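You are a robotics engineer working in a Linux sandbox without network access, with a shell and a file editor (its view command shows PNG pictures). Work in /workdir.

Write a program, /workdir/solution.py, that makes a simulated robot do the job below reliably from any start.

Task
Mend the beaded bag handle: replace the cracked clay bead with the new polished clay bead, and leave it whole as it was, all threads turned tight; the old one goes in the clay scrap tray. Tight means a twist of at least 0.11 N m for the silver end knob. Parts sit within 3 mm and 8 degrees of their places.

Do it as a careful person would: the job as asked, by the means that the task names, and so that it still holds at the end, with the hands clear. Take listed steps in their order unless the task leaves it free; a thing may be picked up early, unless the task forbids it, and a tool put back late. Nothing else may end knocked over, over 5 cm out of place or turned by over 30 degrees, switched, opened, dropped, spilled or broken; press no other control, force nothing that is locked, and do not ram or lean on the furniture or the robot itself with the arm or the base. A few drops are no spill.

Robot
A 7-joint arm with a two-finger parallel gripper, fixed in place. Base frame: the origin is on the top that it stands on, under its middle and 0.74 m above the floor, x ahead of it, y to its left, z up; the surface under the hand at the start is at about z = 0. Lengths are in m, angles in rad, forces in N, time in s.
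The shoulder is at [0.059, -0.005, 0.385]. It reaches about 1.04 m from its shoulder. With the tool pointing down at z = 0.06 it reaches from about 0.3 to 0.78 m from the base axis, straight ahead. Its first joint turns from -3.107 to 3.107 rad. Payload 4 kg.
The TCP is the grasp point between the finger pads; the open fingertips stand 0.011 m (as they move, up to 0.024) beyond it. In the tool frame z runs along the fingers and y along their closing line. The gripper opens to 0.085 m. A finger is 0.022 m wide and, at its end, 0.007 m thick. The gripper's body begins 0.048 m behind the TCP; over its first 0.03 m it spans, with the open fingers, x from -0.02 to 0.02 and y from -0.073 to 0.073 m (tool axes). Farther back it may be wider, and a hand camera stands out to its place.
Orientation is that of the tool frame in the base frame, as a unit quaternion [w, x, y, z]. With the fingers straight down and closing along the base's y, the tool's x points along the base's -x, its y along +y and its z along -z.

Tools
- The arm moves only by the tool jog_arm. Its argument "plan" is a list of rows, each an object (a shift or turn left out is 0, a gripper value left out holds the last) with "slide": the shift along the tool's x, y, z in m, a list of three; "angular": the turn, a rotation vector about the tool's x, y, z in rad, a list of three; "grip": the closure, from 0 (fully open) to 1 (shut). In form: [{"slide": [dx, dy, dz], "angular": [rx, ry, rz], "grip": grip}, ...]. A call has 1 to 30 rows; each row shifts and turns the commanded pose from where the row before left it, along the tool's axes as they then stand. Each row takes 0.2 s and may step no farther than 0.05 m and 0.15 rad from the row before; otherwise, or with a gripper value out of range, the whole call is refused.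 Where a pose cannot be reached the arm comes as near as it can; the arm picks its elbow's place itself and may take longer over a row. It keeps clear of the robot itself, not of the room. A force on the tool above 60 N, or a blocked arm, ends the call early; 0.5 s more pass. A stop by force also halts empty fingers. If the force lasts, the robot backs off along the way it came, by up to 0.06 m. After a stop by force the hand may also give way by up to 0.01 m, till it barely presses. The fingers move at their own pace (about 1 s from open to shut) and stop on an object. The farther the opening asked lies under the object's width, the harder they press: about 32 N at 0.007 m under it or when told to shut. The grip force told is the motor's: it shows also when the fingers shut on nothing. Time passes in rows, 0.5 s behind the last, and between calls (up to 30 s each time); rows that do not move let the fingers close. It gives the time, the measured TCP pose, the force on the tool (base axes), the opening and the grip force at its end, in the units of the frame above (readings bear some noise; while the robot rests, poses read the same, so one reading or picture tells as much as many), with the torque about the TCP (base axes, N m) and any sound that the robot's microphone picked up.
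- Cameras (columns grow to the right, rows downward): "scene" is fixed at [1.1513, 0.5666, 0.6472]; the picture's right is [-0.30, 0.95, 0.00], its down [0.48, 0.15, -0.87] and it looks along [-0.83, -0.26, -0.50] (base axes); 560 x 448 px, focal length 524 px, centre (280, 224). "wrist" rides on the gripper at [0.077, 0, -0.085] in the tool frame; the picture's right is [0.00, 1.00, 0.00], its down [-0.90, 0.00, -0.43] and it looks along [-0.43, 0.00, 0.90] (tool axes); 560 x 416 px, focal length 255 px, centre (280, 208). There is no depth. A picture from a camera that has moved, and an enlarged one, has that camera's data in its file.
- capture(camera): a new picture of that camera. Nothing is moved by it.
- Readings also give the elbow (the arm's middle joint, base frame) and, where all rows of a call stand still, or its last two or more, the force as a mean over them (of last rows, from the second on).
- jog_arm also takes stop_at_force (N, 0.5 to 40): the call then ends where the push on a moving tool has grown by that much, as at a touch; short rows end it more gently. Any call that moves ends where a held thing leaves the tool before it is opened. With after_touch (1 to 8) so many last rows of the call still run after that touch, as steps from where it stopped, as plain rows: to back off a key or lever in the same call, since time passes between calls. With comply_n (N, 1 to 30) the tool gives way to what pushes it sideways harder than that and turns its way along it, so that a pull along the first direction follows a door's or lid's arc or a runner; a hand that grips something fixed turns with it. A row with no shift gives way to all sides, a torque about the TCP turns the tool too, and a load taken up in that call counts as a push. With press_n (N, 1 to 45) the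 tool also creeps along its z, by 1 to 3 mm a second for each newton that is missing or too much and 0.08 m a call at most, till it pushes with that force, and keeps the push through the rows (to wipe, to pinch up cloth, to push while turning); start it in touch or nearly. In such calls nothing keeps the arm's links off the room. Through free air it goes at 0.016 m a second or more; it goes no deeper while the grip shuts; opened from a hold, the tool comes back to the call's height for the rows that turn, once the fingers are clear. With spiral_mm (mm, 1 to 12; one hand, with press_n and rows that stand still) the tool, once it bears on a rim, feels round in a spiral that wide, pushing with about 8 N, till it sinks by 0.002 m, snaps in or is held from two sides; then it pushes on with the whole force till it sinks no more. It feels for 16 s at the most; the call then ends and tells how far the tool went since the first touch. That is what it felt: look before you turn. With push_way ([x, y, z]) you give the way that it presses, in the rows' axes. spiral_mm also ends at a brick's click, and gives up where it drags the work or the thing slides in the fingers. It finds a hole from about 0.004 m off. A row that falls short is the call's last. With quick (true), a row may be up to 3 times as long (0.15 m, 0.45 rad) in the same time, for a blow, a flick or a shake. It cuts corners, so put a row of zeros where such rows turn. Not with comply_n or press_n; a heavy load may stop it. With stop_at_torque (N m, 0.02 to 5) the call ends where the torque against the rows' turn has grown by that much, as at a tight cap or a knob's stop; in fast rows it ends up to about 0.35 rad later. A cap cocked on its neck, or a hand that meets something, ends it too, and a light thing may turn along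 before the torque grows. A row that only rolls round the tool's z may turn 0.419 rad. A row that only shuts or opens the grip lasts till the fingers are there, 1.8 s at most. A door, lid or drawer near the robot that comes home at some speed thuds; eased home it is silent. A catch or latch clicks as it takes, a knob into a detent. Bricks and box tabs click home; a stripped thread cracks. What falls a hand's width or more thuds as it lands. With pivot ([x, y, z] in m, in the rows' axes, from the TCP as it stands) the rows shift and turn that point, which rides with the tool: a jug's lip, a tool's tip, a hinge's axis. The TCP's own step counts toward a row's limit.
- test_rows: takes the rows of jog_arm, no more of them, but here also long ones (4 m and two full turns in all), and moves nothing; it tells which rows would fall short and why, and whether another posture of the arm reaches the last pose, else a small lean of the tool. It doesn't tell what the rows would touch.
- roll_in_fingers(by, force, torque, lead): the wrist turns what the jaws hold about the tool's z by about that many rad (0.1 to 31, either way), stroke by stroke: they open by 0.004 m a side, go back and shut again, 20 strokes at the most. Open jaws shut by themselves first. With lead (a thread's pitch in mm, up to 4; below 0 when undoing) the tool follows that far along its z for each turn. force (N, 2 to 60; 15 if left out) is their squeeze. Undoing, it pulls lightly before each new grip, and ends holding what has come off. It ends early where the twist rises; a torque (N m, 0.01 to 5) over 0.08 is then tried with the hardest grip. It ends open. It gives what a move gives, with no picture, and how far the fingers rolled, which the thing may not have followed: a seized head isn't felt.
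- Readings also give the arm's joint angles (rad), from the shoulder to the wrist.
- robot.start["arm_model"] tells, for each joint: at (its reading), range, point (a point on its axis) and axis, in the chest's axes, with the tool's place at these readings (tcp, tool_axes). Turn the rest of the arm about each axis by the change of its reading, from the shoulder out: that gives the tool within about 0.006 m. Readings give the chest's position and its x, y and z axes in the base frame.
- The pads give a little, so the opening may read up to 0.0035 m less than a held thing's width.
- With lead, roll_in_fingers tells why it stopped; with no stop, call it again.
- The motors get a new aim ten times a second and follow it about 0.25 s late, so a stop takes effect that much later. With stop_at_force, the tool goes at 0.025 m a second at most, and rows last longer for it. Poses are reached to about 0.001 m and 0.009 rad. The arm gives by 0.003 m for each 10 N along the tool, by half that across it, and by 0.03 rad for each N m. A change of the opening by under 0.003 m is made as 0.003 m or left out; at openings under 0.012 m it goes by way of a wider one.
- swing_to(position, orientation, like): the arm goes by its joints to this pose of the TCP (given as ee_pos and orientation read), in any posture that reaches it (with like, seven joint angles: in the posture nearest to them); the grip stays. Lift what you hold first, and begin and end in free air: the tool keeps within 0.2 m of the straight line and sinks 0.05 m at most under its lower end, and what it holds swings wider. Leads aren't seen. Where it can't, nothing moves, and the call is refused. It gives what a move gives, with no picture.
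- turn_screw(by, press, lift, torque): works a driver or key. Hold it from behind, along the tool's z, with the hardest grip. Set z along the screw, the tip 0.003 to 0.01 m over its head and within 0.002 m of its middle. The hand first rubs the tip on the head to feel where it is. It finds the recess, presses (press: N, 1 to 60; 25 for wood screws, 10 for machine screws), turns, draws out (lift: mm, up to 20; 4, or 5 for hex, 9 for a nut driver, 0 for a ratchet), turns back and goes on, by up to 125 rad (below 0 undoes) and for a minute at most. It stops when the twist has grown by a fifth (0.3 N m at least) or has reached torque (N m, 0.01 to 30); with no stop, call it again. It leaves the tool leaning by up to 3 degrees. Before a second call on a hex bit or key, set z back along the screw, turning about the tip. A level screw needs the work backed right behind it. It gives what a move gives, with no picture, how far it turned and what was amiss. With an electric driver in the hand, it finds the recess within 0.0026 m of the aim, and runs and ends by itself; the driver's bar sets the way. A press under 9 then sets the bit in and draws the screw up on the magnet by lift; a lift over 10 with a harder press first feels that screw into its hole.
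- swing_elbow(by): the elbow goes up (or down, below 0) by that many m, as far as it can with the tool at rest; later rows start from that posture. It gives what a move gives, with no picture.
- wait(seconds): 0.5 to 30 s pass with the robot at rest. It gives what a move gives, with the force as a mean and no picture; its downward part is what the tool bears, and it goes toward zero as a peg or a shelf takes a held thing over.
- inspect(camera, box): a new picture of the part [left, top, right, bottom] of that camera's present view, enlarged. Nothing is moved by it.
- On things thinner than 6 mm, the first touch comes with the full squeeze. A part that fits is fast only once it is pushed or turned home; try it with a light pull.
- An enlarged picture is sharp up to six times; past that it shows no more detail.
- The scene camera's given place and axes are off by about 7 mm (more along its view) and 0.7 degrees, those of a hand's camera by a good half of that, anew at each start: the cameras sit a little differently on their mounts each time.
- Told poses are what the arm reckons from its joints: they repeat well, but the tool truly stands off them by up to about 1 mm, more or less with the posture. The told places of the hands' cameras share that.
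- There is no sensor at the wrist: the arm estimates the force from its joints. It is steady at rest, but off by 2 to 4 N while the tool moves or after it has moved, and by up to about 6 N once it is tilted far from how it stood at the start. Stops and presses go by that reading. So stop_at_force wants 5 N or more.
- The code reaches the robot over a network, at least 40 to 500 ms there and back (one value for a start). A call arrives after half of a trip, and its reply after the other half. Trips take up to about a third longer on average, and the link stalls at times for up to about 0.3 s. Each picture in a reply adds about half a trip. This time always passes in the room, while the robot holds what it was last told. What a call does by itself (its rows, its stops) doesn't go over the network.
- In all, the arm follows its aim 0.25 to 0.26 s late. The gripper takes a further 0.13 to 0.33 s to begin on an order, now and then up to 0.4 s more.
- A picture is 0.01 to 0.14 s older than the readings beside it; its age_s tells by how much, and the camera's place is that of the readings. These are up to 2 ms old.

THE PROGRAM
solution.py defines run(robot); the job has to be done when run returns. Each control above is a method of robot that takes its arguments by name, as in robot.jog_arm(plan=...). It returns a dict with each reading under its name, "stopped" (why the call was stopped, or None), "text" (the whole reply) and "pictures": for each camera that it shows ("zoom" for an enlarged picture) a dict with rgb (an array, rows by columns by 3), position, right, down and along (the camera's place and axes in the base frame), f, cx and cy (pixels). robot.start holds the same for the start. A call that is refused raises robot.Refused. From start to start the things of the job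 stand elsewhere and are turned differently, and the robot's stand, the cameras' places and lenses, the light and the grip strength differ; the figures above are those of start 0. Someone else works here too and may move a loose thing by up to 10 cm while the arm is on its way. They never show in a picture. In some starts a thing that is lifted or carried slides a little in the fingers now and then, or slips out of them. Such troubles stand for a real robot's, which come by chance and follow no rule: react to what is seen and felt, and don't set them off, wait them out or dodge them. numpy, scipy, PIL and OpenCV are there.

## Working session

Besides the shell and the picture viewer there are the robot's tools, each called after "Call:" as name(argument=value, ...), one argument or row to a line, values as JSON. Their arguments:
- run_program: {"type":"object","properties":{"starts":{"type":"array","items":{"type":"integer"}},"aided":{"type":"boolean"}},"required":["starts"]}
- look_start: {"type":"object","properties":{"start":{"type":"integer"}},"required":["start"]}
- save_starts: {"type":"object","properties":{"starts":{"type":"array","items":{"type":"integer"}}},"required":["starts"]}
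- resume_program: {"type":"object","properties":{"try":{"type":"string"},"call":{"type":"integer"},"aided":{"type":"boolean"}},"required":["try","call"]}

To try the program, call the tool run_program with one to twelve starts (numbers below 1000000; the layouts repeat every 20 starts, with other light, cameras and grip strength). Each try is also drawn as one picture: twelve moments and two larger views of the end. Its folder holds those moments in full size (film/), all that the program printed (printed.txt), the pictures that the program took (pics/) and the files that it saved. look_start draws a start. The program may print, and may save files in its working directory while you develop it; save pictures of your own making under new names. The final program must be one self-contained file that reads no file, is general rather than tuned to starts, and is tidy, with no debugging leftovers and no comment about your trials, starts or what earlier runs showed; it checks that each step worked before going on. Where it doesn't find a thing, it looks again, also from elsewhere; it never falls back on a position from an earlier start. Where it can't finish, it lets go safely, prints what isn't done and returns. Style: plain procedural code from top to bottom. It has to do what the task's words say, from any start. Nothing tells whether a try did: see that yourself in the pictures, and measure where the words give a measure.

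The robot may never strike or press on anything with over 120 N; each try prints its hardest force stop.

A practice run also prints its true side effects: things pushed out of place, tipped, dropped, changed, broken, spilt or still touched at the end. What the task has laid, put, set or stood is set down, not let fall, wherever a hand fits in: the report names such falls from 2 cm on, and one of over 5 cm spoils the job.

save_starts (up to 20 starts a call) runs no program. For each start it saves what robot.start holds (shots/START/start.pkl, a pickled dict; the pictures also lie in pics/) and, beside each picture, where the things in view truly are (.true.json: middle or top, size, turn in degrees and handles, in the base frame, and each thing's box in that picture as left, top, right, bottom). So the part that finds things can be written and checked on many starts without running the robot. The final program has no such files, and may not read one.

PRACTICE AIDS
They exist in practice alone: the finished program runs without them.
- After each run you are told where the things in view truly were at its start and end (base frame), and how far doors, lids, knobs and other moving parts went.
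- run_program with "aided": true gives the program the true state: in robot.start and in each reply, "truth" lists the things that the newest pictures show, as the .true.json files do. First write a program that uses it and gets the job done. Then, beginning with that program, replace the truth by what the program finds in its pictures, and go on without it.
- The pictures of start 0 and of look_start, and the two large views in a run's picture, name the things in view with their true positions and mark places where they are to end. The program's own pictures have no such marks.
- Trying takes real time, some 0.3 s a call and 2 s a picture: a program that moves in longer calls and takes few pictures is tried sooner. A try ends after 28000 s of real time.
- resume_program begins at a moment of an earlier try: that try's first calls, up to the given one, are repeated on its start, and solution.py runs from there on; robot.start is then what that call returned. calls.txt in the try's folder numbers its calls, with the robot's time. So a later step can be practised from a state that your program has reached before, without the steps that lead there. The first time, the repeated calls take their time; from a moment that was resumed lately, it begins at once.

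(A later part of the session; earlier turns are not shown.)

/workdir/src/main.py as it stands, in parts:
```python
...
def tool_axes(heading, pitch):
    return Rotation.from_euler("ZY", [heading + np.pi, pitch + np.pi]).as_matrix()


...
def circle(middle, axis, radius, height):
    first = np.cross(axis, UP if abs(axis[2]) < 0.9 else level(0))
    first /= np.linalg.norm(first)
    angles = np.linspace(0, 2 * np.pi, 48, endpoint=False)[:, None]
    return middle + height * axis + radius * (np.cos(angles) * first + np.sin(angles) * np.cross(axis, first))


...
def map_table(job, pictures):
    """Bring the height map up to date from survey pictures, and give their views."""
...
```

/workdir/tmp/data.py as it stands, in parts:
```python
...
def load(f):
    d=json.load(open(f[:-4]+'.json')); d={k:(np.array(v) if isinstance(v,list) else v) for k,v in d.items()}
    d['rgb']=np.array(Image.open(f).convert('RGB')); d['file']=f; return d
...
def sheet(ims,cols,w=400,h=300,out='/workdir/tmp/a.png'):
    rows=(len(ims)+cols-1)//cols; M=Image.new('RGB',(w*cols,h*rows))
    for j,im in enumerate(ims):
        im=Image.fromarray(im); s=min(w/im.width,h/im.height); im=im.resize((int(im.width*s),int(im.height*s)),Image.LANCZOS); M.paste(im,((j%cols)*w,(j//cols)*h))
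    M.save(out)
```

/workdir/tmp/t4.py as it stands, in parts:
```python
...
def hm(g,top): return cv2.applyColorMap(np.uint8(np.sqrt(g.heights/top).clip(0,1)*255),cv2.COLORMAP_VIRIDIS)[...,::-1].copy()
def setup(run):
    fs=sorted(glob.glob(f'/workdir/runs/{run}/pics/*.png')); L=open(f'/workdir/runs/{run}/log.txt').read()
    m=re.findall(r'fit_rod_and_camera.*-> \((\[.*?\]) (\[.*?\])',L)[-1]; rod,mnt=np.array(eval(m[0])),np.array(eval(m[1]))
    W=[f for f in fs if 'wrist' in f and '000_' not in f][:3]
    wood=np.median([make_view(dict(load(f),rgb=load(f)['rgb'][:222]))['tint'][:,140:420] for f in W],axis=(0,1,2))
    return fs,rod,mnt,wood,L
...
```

```bash
cd /workdir; cat src/d_look.py; cat src/z_dev.py src/z_drop.py; cat tmp/t14.py tmp/summ.py tmp/ed.py
```

```text
# Looking

def hover(job, place, height, turn):
    """Bring the hand over a place, or as near to it as it gets pointing down, and let it settle."""
    travel(job, np.r_[overhead(job, place, height), turned(place, turn), 0.0], exactly=False)
    settle(job)


def wide_picture(job):
    """The hand camera's picture, less the rows that the fingers reach into."""
    picture = job.robot.capture(camera="wrist")["pictures"]["wrist"]
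    return dict(picture, rgb=picture["rgb"][:ROWS_ABOVE_FINGERS])


def close_view(job, point, half_width):
    """An enlarged view of a point from the hand camera."""
    axes = measured_axes(job)
    camera = dict(job.camera, position=job.reading["ee_pos"] + axes @ job.camera["position"],
                  axes=job.camera["axes"] @ axes.T)
    half = np.array([half_width, half_width * 0.75])
    middle = np.clip(project(camera, point), half, 2 * job.camera["centre"] - half)
    box = np.r_[middle - half, middle + half].astype(int).tolist()
    return make_view(job.robot.inspect(camera="wrist", box=box)["pictures"]["zoom"], job.wood, job.mounting)


def camera_on_hand(job):
    """The hand camera in the tool frame."""
    view, axes = make_view(job.robot.start["pictures"]["wrist"]), measured_axes(job)
    return {"position": (view["position"] - job.reading["ee_pos"]) @ axes, "axes": view["axes"] @ axes,
            "f": view["f"], "centre": view["centre"]}


def nearest_first(job, turns):
    present = aimed_pose(job)
    return sorted(turns, reverse=bool(present[3] > azimuth(present)))


def survey(job, place):
    """Three wide pictures from high over a place."""
    pictures = []
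    for turn in nearest_first(job, (-2.1, 0.0, 2.1)):
        hover(job, place, SURVEY_HEIGHT, turn)
        pictures.append(wide_picture(job))
    return pictures


def map_table(job, pictures):
    """Bring the height map up to date from survey pictures, and give their views."""
    views = [make_view(picture, job.wood, job.mounting) for picture in pictures]
    ground = relief(views, job.rod, 0.5, 0.004, with_tall_things=True)
    tall = ndimage.binary_closing(ground.heights >= LOW, iterations=4)
    ground.heights[tall & (ground.heights < LOW)] = TALL
    if job.ground:
        # What was once seen to be tall stays so: from behind, a shaded card can look like the table.
        keep = (job.ground.seen & (job.ground.heights >= LOW)) | (ground.heights >= LOW)
        ground.heights[keep] = job.ground.heights[keep]
        ground.seen |= job.ground.seen
    job.ground = ground
    return views


def stations(job):
    """Places to survey from: over the vice first, then round it."""
    return [job.rod] + [job.rod + 0.22 * level(azimuth(job.rod) + turn) for turn in (1.0, -1.0, -2.3, 2.3)]


def handle_views(job, rod):
    """Four close views of the handle from all round."""
    views = []
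    for turn, aside in nearest_first(job, [(-1.9, 0.05), (-0.6, 0.0), (0.6, -0.05), (1.9, 0.0)]):
        place = rod + tool_axes(azimuth(rod) + turn, 0.0) @ [-0.015, aside, 0.0]
        hover(job, place, CRUISE, turn + azimuth(rod) - azimuth(place))
        views.append(close_view(job, at_height(rod, 0.14), 75))
    return views


def find_handle(job):
    """Find the rod, learn how the hand camera sits, and map the table."""
    for direction in (None, 0.0, 0.9, -0.9, 0.45, -0.45):
        if direction is not None:
            hover(job, np.r_[SHOULDER, 0] + 0.4 * level(direction), SURVEY_HEIGHT, 2.7)
        guess = spot_handle(make_view(job.robot.capture(camera="scene")["pictures"]["scene"]))
        if guess is None:
            guess = spot_handle(make_view(job.robot.capture(camera="wrist")["pictures"]["wrist"]))
        if guess is None:
            continue
        pictures = survey(job, guess)
        job.wood = np.median([make_view(picture)["tint"][:, 140:420] for picture in pictures], axis=(0, 1, 2))
        around = grid(guess, 0.12, 0.003)
        views = [make_view(picture, job.wood) for picture in pictures]
        vice = ndimage.binary_opening(colour_share(views, "vice", at_height(around, 0.02)) > 0.3)
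        if vice.sum() > 50:
            guess = around[vice].mean(0)
        for _ in range(2):
            job.mounting = np.zeros(6)
            job.rod, job.mounting, misfit = fit_rod_and_camera(handle_views(job, guess), guess)
            if misfit < 1.5 and gap(job.rod, guess) < 0.012:
                job.views = map_table(job, pictures)
                return
            guess = guess + (job.rod - guess).clip(-0.02, 0.02)
    raise GiveUp("the handle was not found")


def examine(job, name, guess):
    """Look closely for a part near a guess. Gives its middle, its axis and its surroundings, or None."""
    away = bearing(guess - job.rod) - azimuth(guess) if gap(guess, job.rod) < 0.08 else 0.0
    views = []
    for turn in nearest_first(job, [wrap(away - 1.1), wrap(away + 1.1)]):
        hover(job, guess, CRUISE, turn)
        views.append(close_view(job, at_height(guess, 0.015), 46))
    match, middle, axis = fit_part(views, name, guess)
    if not recognised(views, name, match, middle, axis):
        return None
    if axis[2] > 0.9 and np.linalg.norm(middle - guess) < 0.003 and gap(middle, guess) < 0.0015:
        middle = guess
    nearby = relief(views, middle, 0.05, 0.001, with_tall_things=False)
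    nearby.heights[gap(nearby.table, middle) < PARTS[name][0] + 0.004] = 0
    nearby.heights = ndimage.maximum_filter(nearby.heights, 3)
    job.places[name] = middle
    return SimpleNamespace(middle=middle, axis=axis, nearby=nearby)


def candidates(job, name, views, ruled_out):
    """The likeliest places of a part in survey views."""
    others = [place for other, place in job.places.items() if other != name and place is not None]
    places = [place for _, place in patches(views, name, job.rod, PARTS[name][0], 0.016)
              if height_under(job.ground, place + 0.02 * level_ring(8)).mean() < 0.06 and gap(place, SHOULDER) < 0.85
              and all(gap(place, known) > 0.016 for known in others + ruled_out + [job.rod])]
    return places[:3]


def find_part(job, name):
    """Look for a loose part where it last was, then all over the table."""
    if job.places.get(name) is not None:
        found = examine(job, name, job.places[name])
        if found:
            return found
    job.places[name] = None
    ruled_out = []
    for station in stations(job):
        for guess in candidates(job, name, map_table(job, survey(job, station)), ruled_out):
            found = examine(job, name, guess)
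            if found:
                return found
            ruled_out.append(guess)
    raise Setback("it is nowhere to be seen")


def tray_in(job, views):
    """The middle of the tray in wide views, or None."""
    trays = patches(views, "tray", job.rod, 0.055, 0.015)
    return at_height(trays[0][1], TRAY_FLOOR) if trays and trays[0][0] > 0.7 else None


def find_tray(job):
    """Look for the tray where it last was, then all over the table."""
    for station in stations(job) + [None]:
        if job.tray is not None:
            views = []
            for turn in nearest_first(job, (-1.1, 1.1)):
                hover(job, job.tray, CRUISE, turn)
                views.append(make_view(wide_picture(job), job.wood, job.mounting))
            job.tray = tray_in(job, views)
            if job.tray is not None:
                return job.tray
        if station is not None:
            job.tray = tray_in(job, map_table(job, survey(job, station)))
    raise GiveUp("the scrap tray was not found")


# ---- development logging (not part of the final program)
import functools, time as _time
_LOG = []
_JOB = [None]
def _fmt(x):
    if isinstance(x, np.ndarray): return np.array2string(np.round(x, 4), separator=',', suppress_small=True, max_line_width=200).replace(' ', '') if x.size < 10 else '[..]'
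    if isinstance(x, (float, np.floating)): return '%.3f' % x
    if isinstance(x, (tuple, list)): return '(' + ' '.join(_fmt(y) for y in x[:4]) + ')'
    if isinstance(x, SimpleNamespace): return '' if hasattr(x, 'robot') else _fmt([v for v in vars(x).values() if not isinstance(v, SimpleNamespace)])
    if isinstance(x, dict): return '{}'
    return str(x)[:70]
def _log(text):
    j = _JOB[0]; r = j.reading if j else {}
    with open('log.txt', 'a') as f: f.write('%6.1f c%d %s | p%s w%.4f f%s\n' % (r.get('t', 0), _CALLS[0], text, _fmt(np.array(r.get('ee_pos', [0]))), r.get('grip_width', 0), _fmt(np.array(r.get('force', [0])))))
def _wrap(name):
    fn = globals()[name]
    @functools.wraps(fn)
    def inner(*a, **k):
        if a and isinstance(a[0], SimpleNamespace) and hasattr(a[0], 'robot'): _JOB[0] = a[0]
        try: out = fn(*a, **k)
        except Exception as e:
            _log('%s%s !! %r' % (name, _fmt([x for x in a if isinstance(x, (str, np.ndarray, float))]), e)); raise
        _log('%s%s -> %s' % (name, _fmt([x for x in a if isinstance(x, (str, np.ndarray, float))]), _fmt(out)))
        return out
    globals()[name] = inner
for _n in ('spot_handle fit_rod_and_camera fit_part colour_inside examine candidates tray_in best_option in_reach line_up close_on '
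           'feel_to feel_for_bore roll_knob set_down thread_bead start_thread tighten pick_up persist check_handle survey recognised').split():
    if _n in globals(): _wrap(_n)
_CALLS = [0]
class _Spy:
    def __init__(self, robot): self.r = robot; self.start = robot.start; self.Refused = robot.Refused
    def __getattr__(self, n):
        def call(**k):
            out = getattr(self.r, n)(**k); _CALLS[0] += 1
            if out.get('stopped') and 'as much as was asked' not in out['stopped']: _log('STOP %s %s' % (n, out['stopped'][:110]))
            if n == 'test_rows' and 'short' in out['text']: _log(out['text'][:200])
            if n == 'swing_to': _log('SWING from %s to %s' % (_JOB[0].reading['joint angles'], out['joint angles']))
            if n == 'jog_arm' and 'short' in out['text']: _log('SHORT %s j%s' % (out['text'][out['text'].find('short') - 40:][:160].replace('\n', ' '), out['joint angles']))
            if 'spiral_mm' in k: _log('spiral ' + str(out.get('the tool went since the first touch')))
            if out.get('sound'): _log('SOUND ' + str(out['sound']))
            if n == 'inspect' and out.get('truth'):
                _log('TRUE ' + '; '.join('%s %s t%s' % (t['name'][:12], t['centre'], t.get('tilt')) for t in out['truth'] if 'centre' in t and t['centre'][2] < .05 and 'board' not in t['name'] and 'tray' not in t['name']))
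            return out
        return call
_run = run
def run(robot):
    try: _run(_Spy(robot))
    except Exception:
        import traceback
        _log(traceback.format_exc()); print('CRASH', traceback.format_exc()[-200:])


# ---- development stress: every part is let fall once instead of being set down
_DROPPED = set()
_park = park
def park(job):
    name = job.held.name
    if name not in _DROPPED:
        _DROPPED.add(name)
        rng = np.random.default_rng(int(job.reading['t'] * 100))
        pitch = job.held.upright + rng.choice([-1, 1]) * rng.uniform(0.7, 1.0) if job.held.upright == 0 else 0.0
        options = [SimpleNamespace(pose=np.r_[spot[:2], rng.uniform(0.05, 0.09), azimuth(spot) + turn, pitch], width=0.04, drawback=rng.uniform(0, .2))
                   for (spot, _), turn in product(free_spots(job), np.linspace(-2.4, 2.4, 17))]
        travel(job, best_option(job, options).pose)
        let_go(job); rise(job); job.places[name] = None
        _log('DROPPED ' + name)
        raise Setback('dropped on purpose')
    _park(job)
from t4 import *
fs,rod,mnt,wood,L=setup('015_start7')
W=sorted([f for f in fs if 'wrist' in f and '000_' not in f],key=lambda f:int(f.split('/')[-1].split('_')[0]))
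job=SimpleNamespace(rod=rod,wood=wood,mounting=mnt,ground=None,places={},unproven=[])
V=map_table(job,[dict(load(f),rgb=load(f)['rgb'][:222]) for f in W[:3]])
import t4
t4.in_reach=lambda job,pose:True
def show(o): p=o.pose; print('  r %.2f turn %.2f pitch %.2f w %.3f up %s strain %.2f %.2f'%(gap(p,SHOULDER),p[3]-azimuth(p),p[4],o.width,getattr(o,'upright','-'),strain(p),strain(with_height(p,.25))))
for name,m,d in [('amber bead',[.5115,.6995,.013],2.54),('amber bead',[.35,.5,.013],1.0),('amber bead',[.35,.5,.013],2.6),('knob',[.35,.5,.011],1.0),('knob',[.35,.5,.011],4.15),('polished bead',[.3,.25,.015],.8),('polished bead',[.35,.65,.015],1.1)]:
    t=time.time(); job.unproven=[]; o=best_option(job,grip_options(name,np.array(m),tilted(1.82 if name=='knob' else np.pi/2,d))); print(name,m,d,'%.1fs'%(time.time()-t)); show(o)
    job.held=SimpleNamespace(name=name,offset=np.array([0,0,.015]),width=o.width,upright=o.upright)
    def travel(job,pose): show(SimpleNamespace(pose=pose,width=0)); raise Setback()
    t4.travel=travel
    try: park(job)
    except Setback: pass
job.held=SimpleNamespace(name='cracked bead',offset=np.array([0,0,.015]),width=.032,upright=.4)
t4.find_tray=lambda job:tray_in(job,V)
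try: scrap(job,'cracked bead')
except Setback: pass
import re,glob,sys,numpy as np
for f in sorted(glob.glob('/workdir/runs/%s/log.txt'%sys.argv[1])):
    out=[]
    for l in open(f,errors='ignore'):
        if m:=re.search(r'fit_part\((\w+).*?-> \(([\d.]+) (\[.*?\]) (\[.*?\])',l):
            out.append('%s:%s%s'%(m[1][:3],m[2][1:4],'' if eval(m[4])[2]>.9 else 'L%.1f'%np.arccos(eval(m[4])[2])))
        elif re.search(r'recognised.*False',l): out[-1]+='x'
        elif m:=re.search(r'best_option.*-> \((\[.*?\]) ([\d.]+)',l):
            p=eval(m[1])
            if abs(p[4])>.01: out.append('(p%.1f t%.1f r%.2f)'%(p[4],p[3]-np.arctan2(p[1],p[0]-.06),np.hypot(p[1],p[0]-.06)))
        elif 'DROPPED' in l: out.append('|DROP')
        elif 'spiral' in l: out.append('SPIRAL')
        elif 'SWING' in l: out.append('SW')
        elif 'passed its limit' in l: out.append('FORCE')
        elif m:=re.search(r"(pick_up|set_down|thread_bead|start_thread|tighten).*!! Setback\('(.{14})",l): out.append('!'+m[2])
    print(f.split('/')[3],' '.join(out)[:int(sys.argv[2]) if len(sys.argv)>2 else 900])
def sub(f,a,b,n=1):
    f='/workdir/src/'+f
    s=open(f).read(); assert s.count(a)==n,(f,a,s.count(a)); open(f,'w').write(s.replace(a,b))
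```

```bash
cd /workdir; cat tmp/t4.py; cat tmp/data.py; ls runs/016_start13; cat runs/016_start13/printed.txt; grep -n -E "best_option|STOP|!!" runs/016_start13/log.txt | cut -c1-220 | tail -40
```

```text
import sys,time,pickle; from data import *
exec(open('../src/main.py').read())
def hm(g,top): return cv2.applyColorMap(np.uint8(np.sqrt(g.heights/top).clip(0,1)*255),cv2.COLORMAP_VIRIDIS)[...,::-1].copy()
def setup(run):
    fs=sorted(glob.glob(f'/workdir/runs/{run}/pics/*.png')); L=open(f'/workdir/runs/{run}/log.txt').read()
    m=re.findall(r'fit_rod_and_camera.*-> \((\[.*?\]) (\[.*?\])',L)[-1]; rod,mnt=np.array(eval(m[0])),np.array(eval(m[1]))
    W=[f for f in fs if 'wrist' in f and '000_' not in f][:3]
    wood=np.median([make_view(dict(load(f),rgb=load(f)['rgb'][:222]))['tint'][:,140:420] for f in W],axis=(0,1,2))
    return fs,rod,mnt,wood,L
def wide(f,wood,mnt): p=load(f); p['rgb']=p['rgb'][:222]; return make_view(p,wood,mnt)
if __name__=='__main__':
    fs,rod,mnt,wood,L=setup('013_start0')
    Z=[f for f in fs if 'zoom' in f][-2:]; V=[make_view(load(f),wood,mnt) for f in Z]
    W=[f for f in fs if 'wrist' in f][-3:]
    g=relief([wide(f,wood,mnt) for f in W],rod,.5,.004,True)
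    sheet([load(f)['rgb'] for f in Z]+[hm(relief(V,np.array([.3469,.3607,0]),.05,.001,False),.04),hm(g,.28)]+[load(f)['rgb'] for f in W],4,500,400)
import json,glob,numpy as np,cv2,re
from PIL import Image
def load(f):
    d=json.load(open(f[:-4]+'.json')); d={k:(np.array(v) if isinstance(v,list) else v) for k,v in d.items()}
    d['rgb']=np.array(Image.open(f).convert('RGB')); d['file']=f; return d
def truth(s):
    T={}
    for cam in ['scene','wrist']:
        for t in json.load(open(f'/workdir/shots/{s%20}/pics/000_{cam}.true.json'))['things']: T[t['name']]=t
    return T
def runs(pat='01[01]'):
    for r in sorted(glob.glob(f'/workdir/runs/{pat}_start*')):
        yield int(r.split('start')[-1]),sorted(glob.glob(r+'/pics/*.png'))
def sheet(ims,cols,w=400,h=300,out='/workdir/tmp/a.png'):
    rows=(len(ims)+cols-1)//cols; M=Image.new('RGB',(w*cols,h*rows))
    for j,im in enumerate(ims):
        im=Image.fromarray(im); s=min(w/im.width,h/im.height); im=im.resize((int(im.width*s),int(im.height*s)),Image.LANCZOS); M.paste(im,((j%cols)*w,(j//cols)*h))
    M.save(out)
calls.txt
film
film.png
log.txt
pics
printed.txt
solution.py
The knob: dropped on purpose.
The amber bead: dropped on purpose.
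The amber bead: the hand met something on its way down.
The amber bead: it slipped out of the fingers.
The turquoise bead: dropped on purpose.
The turquoise bead: it slipped out of the fingers.
The spacer: dropped on purpose.
The spacer: the hand met something on its way down.
The spacer: the hand met something on its way down.
The spacer: the hand met something on its way down.
The spacer: the hand met something on its way down.
The spacer: the hand met something on its way down.
Stopped: the spacer gave trouble 6 times over.
Not done: take off the spacer, scrap the cracked bead, put on the polished bead, put on the spacer, put on the turquoise bead, put on the amber bead, put on and tighten the knob
25: 273.5 c48 STOP roll_in_fingers it has come off its thread and is still held | p[0.103,-0.3923,0.2073] w0.0408 f[-0.5,-0.7,-0.3]
29: 287.4 c51 best_option() -> ([0.2226,-0.4111,0.0811,0.9059,0.8704] 0.040 0.004) | p[0.1025,-0.3914,0.2501] w0.0235 f[-1.8,-1.2,0.6]
41: 325.4 c73 best_option() -> ([0.2416,-0.3917,0.028,-1.1367,-0.25] 0.025 -0.250 0.100) | p[0.2359,-0.3868,0.2501] w0.0348 f[-0.1,-1.,1.3]
47: 345.8 c84 best_option() -> ([0.1756,-0.4911,0.0282,-1.3397,-0.25] 0.025 0.000) | p[0.2418,-0.3918,0.2514] w0.0245 f[-1.6,0.6,0.4]
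57: 373.9 c100 best_option() -> ([-0.0134,-0.4231,0.0785,-2.6425,-0.9122] 0.040 0.011) | p[0.1028,-0.3908,0.2508] w0.0228 f[-1.2,0.1,0.2]
69: 416.5 c124 best_option() -> ([-0.0377,-0.3557,0.0245,-2.7705,-0.6] 0.024 0.970 0.000) | p[-0.0273,-0.3531,0.2496] w0.0341 f[-1.2,-2.3,0.]
72: 428.9 c130 close_on([-0.0377,-0.3557,0.0245,-2.7705,-0.6] 0.024) !! Setback('the hand met something on its way down') | p[-0.038,-0.3558,0.0321] w0.0401 f[-1.4,-2.8,0.9]
73: 428.9 c130 pick_up(amber bead) !! Setback('the hand met something on its way down') | p[-0.038,-0.3558,0.0321] w0.0401 f[-1.4,-2.8,0.9]
82: 441.1 c138 best_option() -> ([-0.0345,-0.3552,0.029,-2.7505,-0.4] 0.024 1.170 0.020) | p[-0.028,-0.3513,0.2503] w0.0401 f[-1.,0.4,0.6]
86: 461.5 c149 STOP jog_arm stopped in row 3: the held thing left the tool; the commanded pose is now the measured one | p[-0.0346,-0.3554,0.0365] w0.0216 f[-0.6,-0.8,2.9]
87: 462.8 c149 pick_up(amber bead) !! Setback('it slipped out of the fingers') | p[-0.034,-0.3546,0.106] w0.0139 f[-0.6,-1.7,1.5]
98: 493.4 c168 best_option() -> ([-0.0397,-0.3567,0.0271,-2.6785,-0.6] 0.024 0.970 0.000) | p[-0.027,-0.3517,0.25] w0.0139 f[-1.8,-0.9,1.1]
104: 510.6 c177 best_option() -> ([0.0869,-0.5065,0.018,-0.2876,0.97] 0.024 0.000) | p[-0.0398,-0.3565,0.2512] w0.0233 f[-1.5,-1.7,1.6]
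114: 553.3 c197 best_option() -> ([0.0066,-0.4631,0.0589,-3.4856,-0.9768] 0.040 0.020) | p[0.1026,-0.3917,0.2494] w0.0252 f[-1.5,-1.2,-0.1]
127: 600.8 c221 best_option() -> ([0.0325,-0.4699,0.0247,-1.6293,0.] 0.027 0.000 0.000) | p[0.0341,-0.4667,0.2492] w0.0365 f[-0.4,-0.5,0.3]
133: 619.0 c230 best_option() -> ([0.0346,-0.5393,0.0262,-1.6179,0.] 0.027 0.026) | p[0.0319,-0.4697,0.2498] w0.0259 f[-1.,-0.5,2.1]
134: 619.0 c231 STOP jog_arm stopped in row 2: the held thing left the tool; the commanded pose is now the measured one | p[0.0319,-0.4697,0.2498] w0.0259 f[-1.,-0.5,2.1]
135: 620.7 c231 set_down([0.,-0.2,0.2]) !! Setback('it slipped out of the fingers') | p[0.0343,-0.5398,0.2493] w0.0151 f[0.4,-1.3,1.7]
146: 649.3 c248 best_option() -> ([0.0363,-0.3296,0.0282,-0.2636,0.5] 0.027 0.500 0.150) | p[0.0448,-0.3313,0.2503] w0.0180 f[-2.1,0.1,1.6]
152: 670.8 c259 best_option() -> ([-0.0031,-0.4613,0.0271,-0.1856,0.5] 0.027 0.000) | p[0.0366,-0.3285,0.2492] w0.0257 f[-2.4,-1.2,1.2]
162: 705.7 c277 best_option() -> ([0.2186,-0.4231,0.0864,-0.3121,-0.7815] 0.040 0.005) | p[0.1026,-0.3904,0.2513] w0.0221 f[-1.5,-0.9,3.3]
174: 748.4 c301 best_option() -> ([0.1663,-0.4166,0.0258,-0.4376,-0.25] 0.023 -0.250 0.120) | p[0.1547,-0.4111,0.2512] w0.0331 f[-2.1,-1.6,1.3]
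177: 762.5 c309 close_on([0.1663,-0.4166,0.0258,-0.4376,-0.25] 0.023) !! Setback('the hand met something on its way down') | p[0.1668,-0.4171,0.0447] w0.0391 f[-1.6,2.2,0.2]
178: 762.5 c309 pick_up(spacer) !! Setback('the hand met something on its way down') | p[0.1668,-0.4171,0.0447] w0.0391 f[-1.6,2.2,0.2]
187: 776.6 c319 best_option() -> ([0.1713,-0.4166,0.0229,-0.2876,-0.5] 0.023 -0.500 0.170) | p[0.1587,-0.4124,0.2507] w0.0391 f[-3.4,-1.9,0.9]
190: 790.9 c327 close_on([0.1713,-0.4166,0.0229,-0.2876,-0.5] 0.023) !! Setback('the hand met something on its way down') | p[0.1718,-0.4176,0.0411] w0.0391 f[-2.1,-0.8,-0.3]
191: 790.9 c327 pick_up(spacer) !! Setback('the hand met something on its way down') | p[0.1718,-0.4176,0.0411] w0.0391 f[-2.1,-0.8,-0.3]
200: 805.1 c337 best_option() -> ([0.1712,-0.4167,0.0229,-3.4376,0.5] 0.023 0.500 0.170) | p[0.1579,-0.4129,0.25] w0.0391 f[0.5,-0.1,1.9]
203: 820.8 c345 close_on([0.1712,-0.4167,0.0229,-3.4376,0.5] 0.023) !! Setback('the hand met something on its way down') | p[0.1715,-0.417,0.04] w0.0391 f[-0.4,-0.3,1.]
204: 820.8 c345 pick_up(spacer) !! Setback('the hand met something on its way down') | p[0.1715,-0.417,0.04] w0.0391 f[-0.4,-0.3,1.]
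213: 836.5 c355 best_option() -> ([0.1668,-0.4154,0.0258,-3.4376,0.25] 0.023 0.250 0.120) | p[0.1585,-0.4125,0.25] w0.0391 f[0.6,0.6,1.1]
216: 855.0 c364 close_on([0.1668,-0.4154,0.0258,-3.4376,0.25] 0.023) !! Setback('the hand met something on its way down') | p[0.1675,-0.4155,0.0571] w0.0391 f[1.1,0.3,-0.7]
217: 855.0 c364 pick_up(spacer) !! Setback('the hand met something on its way down') | p[0.1675,-0.4155,0.0571] w0.0391 f[1.1,0.3,-0.7]
226: 870.1 c374 best_option() -> ([0.1671,-0.4139,0.0258,-0.1376,-0.25] 0.023 -0.250 0.120) | p[0.158,-0.4124,0.2506] w0.0391 f[-1.4,-0.3,1.4]
229: 883.7 c382 close_on([0.1671,-0.4139,0.0258,-0.1376,-0.25] 0.023) !! Setback('the hand met something on its way down') | p[0.168,-0.4148,0.0396] w0.0391 f[-1.6,0.3,3.5]
230: 883.7 c382 pick_up(spacer) !! Setback('the hand met something on its way down') | p[0.168,-0.4148,0.0396] w0.0391 f[-1.6,0.3,3.5]
231: 883.7 c382 persist(spacer) !! GiveUp('the spacer gave trouble 6 times over') | p[0.168,-0.4148,0.0396] w0.0391 f[-1.6,0.3,3.5]
```

```bash
cd /workdir; cat runs/016_start12/printed.txt; grep -n -E "best_option|STOP|!!|SHORT" runs/016_start12/log.txt | cut -c1-260 | tail -40
```

```text
The knob: dropped on purpose.
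The amber bead: dropped on purpose.
The amber bead: the arm did not get where it was sent.
The turquoise bead: dropped on purpose.
The turquoise bead: the arm did not get where it was sent.
The turquoise bead: the arm did not get where it was sent.
The turquoise bead: the arm did not get where it was sent.
The spacer: dropped on purpose.
TORQUE 19.1 [[64.0], (0.11, 'the twist at', 0.0, [64.0]), (0.6, '', 1.501, [64.0])]
The handle is mended and tight, and the cracked bead lies in the scrap tray.
26: 274.1 c50 STOP roll_in_fingers it has come off its thread and is still held | p[0.5332,0.1728,0.2069] w0.0413 f[0.3,0.7,0.]
30: 287.1 c53 best_option() -> ([0.6376,0.1132,0.0787,1.3936,0.98] 0.040 0.015) | p[0.5336,0.1737,0.2505] w0.0240 f[0.1,0.7,0.6]
42: 330.2 c77 best_option() -> ([0.5979,0.0151,0.0277,1.5161,-0.4] 0.025 1.420 0.020) | p[0.5982,0.0042,0.2495] w0.0347 f[-0.6,0.8,0.5]
48: 350.8 c88 best_option() -> ([0.6021,0.0621,0.0208,1.3406,1.] 0.025 0.420) | p[0.5982,0.0144,0.2491] w0.0240 f[0.2,-1.3,0.4]
58: 385.0 c106 best_option() -> ([0.4736,0.2772,0.0717,-0.6095,0.7832] 0.040 0.011) | p[0.5336,0.1725,0.2509] w0.0227 f[0.5,0.6,-2.6]
70: 426.5 c130 best_option() -> ([0.4358,0.2486,0.0268,-1.4845,-0.6] 0.024 0.970 0.000) | p[0.4352,0.2588,0.2503] w0.0344 f[0.6,-0.1,-0.3]
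76: 446.2 c141 best_option() -> ([0.4049,0.2078,0.0188,-0.696,0.97] 0.024 0.001) | p[0.4356,0.2488,0.2506] w0.0232 f[0.6,-0.1,-1.5]
77: 453.0 c145 STOP jog_arm stopped in row 4: the arm was blocked (forearm on something outside); the commanded pose is now the measured o | p[0.4058,0.2073,0.2508] w0.0232 f[-1.2,-0.7,0.5]
78: 455.3 c145 set_down([0.97,0.77,1.17]) !! Setback('the arm did not get where it was sent') | p[0.4063,0.2121,0.1702] w0.0232 f[-1.2,-0.3,-0.7]
80: 455.3 c146 best_option() -> ([0.5457,0.0207,0.0188,1.5765,0.97] 0.024 0.010) | p[0.4063,0.2121,0.1702] w0.0232 f[-1.2,-0.3,-0.7]
90: 500.8 c167 best_option() -> ([0.6776,0.0972,0.0548,1.3562,0.9925] 0.040 0.006) | p[0.5331,0.1732,0.2485] w0.0259 f[0.,-0.4,-1.5]
102: 542.9 c191 best_option() -> ([0.67,0.1145,0.0289,1.4229,-0.6] 0.027 0.970 0.000) | p[0.6687,0.1045,0.249] w0.0368 f[0.4,0.1,-0.5]
108: 559.4 c200 best_option() -> ([0.4066,0.2141,0.0188,-0.679,0.97] 0.027 0.000) | p[0.6696,0.1139,0.2501] w0.0259 f[0.3,-1.,-0.8]
109: 568.6 c204 STOP jog_arm stopped in row 5: the arm was blocked (forearm on something outside); the commanded pose is now the measured o | p[0.4061,0.2144,0.2502] w0.0259 f[1.5,-1.2,-0.5]
110: 571.1 c204 set_down([0.97,0.77,1.17]) !! Setback('the arm did not get where it was sent') | p[0.4081,0.2186,0.1343] w0.0259 f[-1.2,-0.5,-0.6]
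112: 571.1 c205 best_option() -> ([0.3858,0.249,0.0188,-0.5796,0.97] 0.027 0.019) | p[0.4081,0.2186,0.1343] w0.0259 f[-1.2,-0.5,-0.6]
113: 574.1 c208 STOP jog_arm stopped in row 4: the arm was blocked; the commanded pose is now the measured one | p[0.3863,0.2491,0.2506] w0.0259 f[-0.8,-0.1,0.3]
114: 576.4 c208 set_down([0.97,0.77,1.17]) !! Setback('the arm did not get where it was sent') | p[0.3861,0.2495,0.1577] w0.0259 f[-1.3,0.6,-0.8]
116: 576.4 c209 best_option() -> ([0.4261,0.2535,0.0188,-0.624,0.97] 0.027 0.000) | p[0.3861,0.2495,0.1577] w0.0259 f[-1.3,0.6,-0.8]
117: 579.5 c212 STOP jog_arm stopped in row 5: the arm was blocked (forearm on something outside); the commanded pose is now the measured o | p[0.426,0.2535,0.2494] w0.0259 f[-1.5,-1.3,1.]
118: 582.7 c212 set_down([0.97,0.77,1.17]) !! Setback('the arm did not get where it was sent') | p[0.4294,0.2558,0.0571] w0.0259 f[-1.5,-1.4,-0.1]
120: 582.7 c213 best_option() -> ([0.462,0.2854,0.0188,-0.6095,0.97] 0.027 0.000) | p[0.4294,0.2558,0.0571] w0.0259 f[-1.5,-1.4,-0.1]
130: 618.2 c232 best_option() -> ([0.4096,0.2452,0.0828,-1.1883,-0.8637] 0.040 0.014) | p[0.5336,0.1729,0.2512] w0.0224 f[1.2,-0.6,-1.5]
140: 658.4 c256 best_option() -> ([0.3889,0.3047,0.0261,0.4507,-0.25] 0.023 -0.250 0.100) | p[0.3856,0.3007,0.2511] w0.0323 f[0.,1.,0.3]
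146: 676.6 c267 best_option() -> ([0.6102,0.2715,0.0268,0.4584,-0.25] 0.023 0.000) | p[0.3889,0.3043,0.2514] w0.0221 f[1.9,-0.5,-0.5]
157: 723.9 c292 best_option() -> ([0.6931,0.3486,0.0339,-0.4022,0.4] 0.032 0.000) | p[0.6585,0.3265,0.2514] w0.0312 f[0.1,-0.6,-0.3]
177: 768.5 c318 best_option() -> ([0.6328,0.1982,0.0288,0.3331,0.] 0.032 0.000 0.000) | p[0.6335,0.1977,0.2506] w0.0413 f[0.9,-0.5,0.1]
195: 810.7 c341 best_option() -> ([0.606,0.2702,0.0255,0.4595,0.] 0.023 0.000 0.000) | p[0.6063,0.2702,0.2511] w0.0416 f[-0.6,-0.7,0.1]
213: 853.5 c364 best_option() -> ([0.4754,0.2767,0.0248,0.5876,0.] 0.027 0.000 0.000) | p[0.4737,0.2773,0.2493] w0.0333 f[-0.1,-0.5,-0.2]
231: 896.3 c387 best_option() -> ([0.5436,0.0324,0.0251,0.067,0.] 0.024 0.000 0.000) | p[0.5451,0.035,0.25] w0.0368 f[0.6,0.,0.8]
249: 936.1 c410 best_option() -> ([0.6049,0.0725,0.0257,0.1323,0.] 0.025 0.000 0.000) | p[0.6057,0.0767,0.2499] w0.0336 f[0.,-0.8,0.]
260:1087.3 c432 STOP roll_in_fingers the twist at the wrist rose to the torque asked for | p[0.5345,0.1728,0.2044] w0.0365 f[1.,0.4,-0.5]
262:1152.5 c434 STOP roll_in_fingers the twist at the wrist rose to the torque asked for | p[0.5338,0.1732,0.2023] w0.0368 f[-0.4,-0.5,-0.7]
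264:1170.6 c436 STOP roll_in_fingers the twist at the wrist rose to the torque asked for | p[0.5339,0.1733,0.2024] w0.0368 f[0.1,0.,-0.9]
277:1224.1 c462 STOP roll_in_fingers the twist at the wrist rose to the torque asked for | p[0.5335,0.1731,0.2028] w0.0416 f[-0.1,0.2,0.3]
```

```bash
cd /workdir
ls runs/016_start13/pics | tail -12; ls runs/016_start12/film; cd tmp; python3 - <<'E'
from data import *
fs=sorted(glob.glob('/workdir/runs/016_start13/pics/*.png'),key=lambda f:int(f.split('/')[-1].split('_')[0]))
Z=[f for f in fs if 'zoom' in f]; W=[f for f in fs if 'wrist' in f]
print(W)
sheet([load(f)['rgb'] for f in Z[-10:-8]+Z[-2:]+W[-3:]]+[load(fs[0])['rgb']],4,480,380)
E
```

```text
366_zoom.json
366_zoom.png
369_zoom.json
369_zoom.png
384_zoom.json
384_zoom.png
387_zoom.json
387_zoom.png
404_zoom.json
404_zoom.png
407_zoom.json
407_zoom.png
00_0s.png
01_22s.png
02_51s.png
03_130s.png
04_285s.png
05_357s.png
06_442s.png
07_550s.png
08_685s.png
09_804s.png
10_1025s.png
11_1253s.png
['/workdir/runs/016_start13/pics/000_wrist.png', '/workdir/runs/016_start13/pics/004_wrist.png', '/workdir/runs/016_start13/pics/008_wrist.png', '/workdir/runs/016_start13/pics/012_wrist.png', '/workdir/runs/016_start13/pics/075_wrist.png', '/workdir/runs/016_start13/pics/078_wrist.png', '/workdir/runs/016_start13/pics/081_wrist.png', '/workdir/runs/016_start13/pics/131_wrist.png', '/workdir/runs/016_start13/pics/134_wrist.png', '/workdir/runs/016_start13/pics/137_wrist.png', '/workdir/runs/016_start13/pics/178_wrist.png', '/workdir/runs/016_start13/pics/181_wrist.png', '/workdir/runs/016_start13/pics/184_wrist.png', '/workdir/runs/016_start13/pics/235_wrist.png', '/workdir/runs/016_start13/pics/238_wrist.png', '/workdir/runs/016_start13/pics/241_wrist.png', '/workdir/runs/016_start13/pics/263_wrist.png',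 '/workdir/runs/016_start13/pics/266_wrist.png', '/workdir/runs/016_start13/pics/269_wrist.png', '/workdir/runs/016_start13/pics/319_wrist.png', '/workdir/runs/016_start13/pics/322_wrist.png', '/workdir/runs/016_start13/pics/325_wrist.png']
```

View /workdir/tmp/a.png

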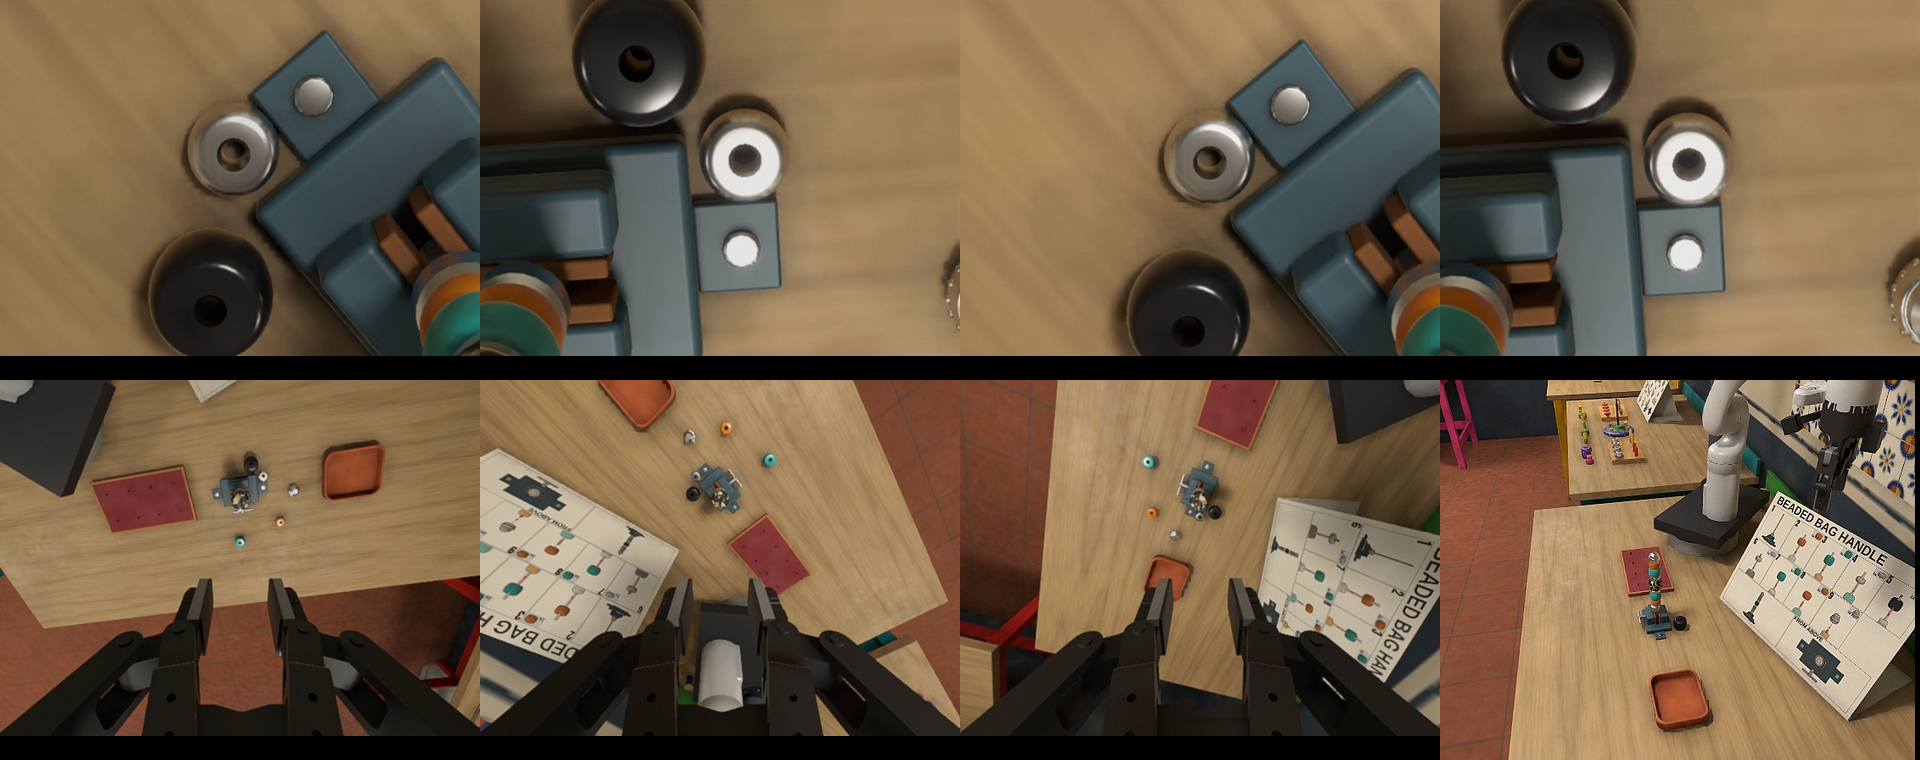

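View /workdir/runs/016_start12/film.png

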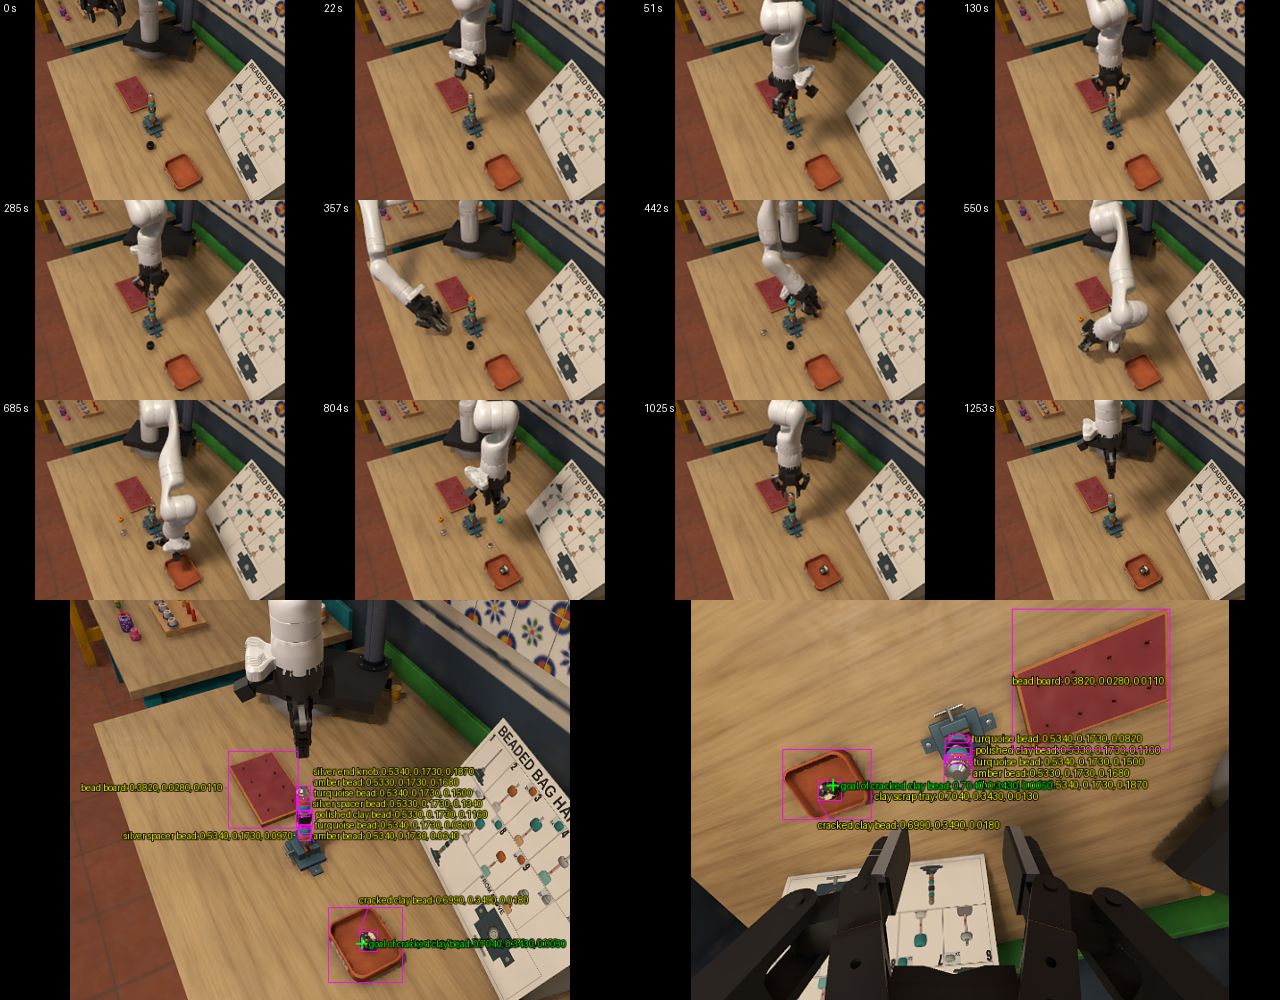

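```bash
cd /workdir/tmp; cat > t15.py <<'E'
from t4 import *
fs,rod,mnt,wood,L=setup('016_start12')
W=sorted([f for f in fs if 'wrist' in f and '000_' not in f],key=lambda f:int(f.split('/')[-1].split('_')[0]))
job=SimpleNamespace(rod=rod,wood=wood,mounting=mnt,ground=None,places={},unproven=[])
V=map_table(job,[dict(load(f),rgb=load(f)['rgb'][:222]) for f in W[:3]])
im=cv2.resize(hm(job.ground,.28),None,fx=3,fy=3,interpolation=0)
def px(p): c=(np.array(p[:2])-job.ground.table[0,0,:2])/.004*3; return int(c[1]),int(c[0])
for p,c in [([0.4049,0.2078,0.17,-0.696,0.97],(255,0,0)),([0.4066,0.2141,0.134,-0.679,0.97],(255,0,0)),([0.3858,0.249,0.157,-0.5796,0.97],(255,0,0)),([0.4261,0.2535,0.057,-0.624,0.97],(255,0,0)),([0.462,0.2854,0.0188,-0.6095,0.97],(0,255,0))]:
    p=np.array(p); w=p[:3]-.31*tool_axes(*p[3:])[:,2]; print(w.round(3))
    cv2.line(im,px(p),px(w),c,2)
cv2.circle(im,px([0.06,0]),8,(255,255,255),2)
sheet([im]+[load(f)['rgb'] for f in W[:3]]+[load('/workdir/runs/016_start12/pics/000_scene.png')['rgb']],3,620,520)
E
python3 t15.py; grep -E "^ *(14[3-7]|20[3-9]|21[0-2])\b" ../runs/016_start12/calls.txt | cut -c1-200 | head
```

```text
[0.209 0.372 0.345]
[0.208 0.375 0.309]
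[0.172 0.389 0.332]
[0.219 0.403 0.232]
[0.252 0.432 0.194]
143 450.6 s jog_arm
144 453.0 s jog_arm
145 455.3 s jog_arm
146 455.8 s test_rows
147 456.9 s jog_arm
203 568.6 s jog_arm
204 571.1 s jog_arm
205 571.6 s test_rows
206 573.1 s jog_arm
207 574.1 s jog_arm
```

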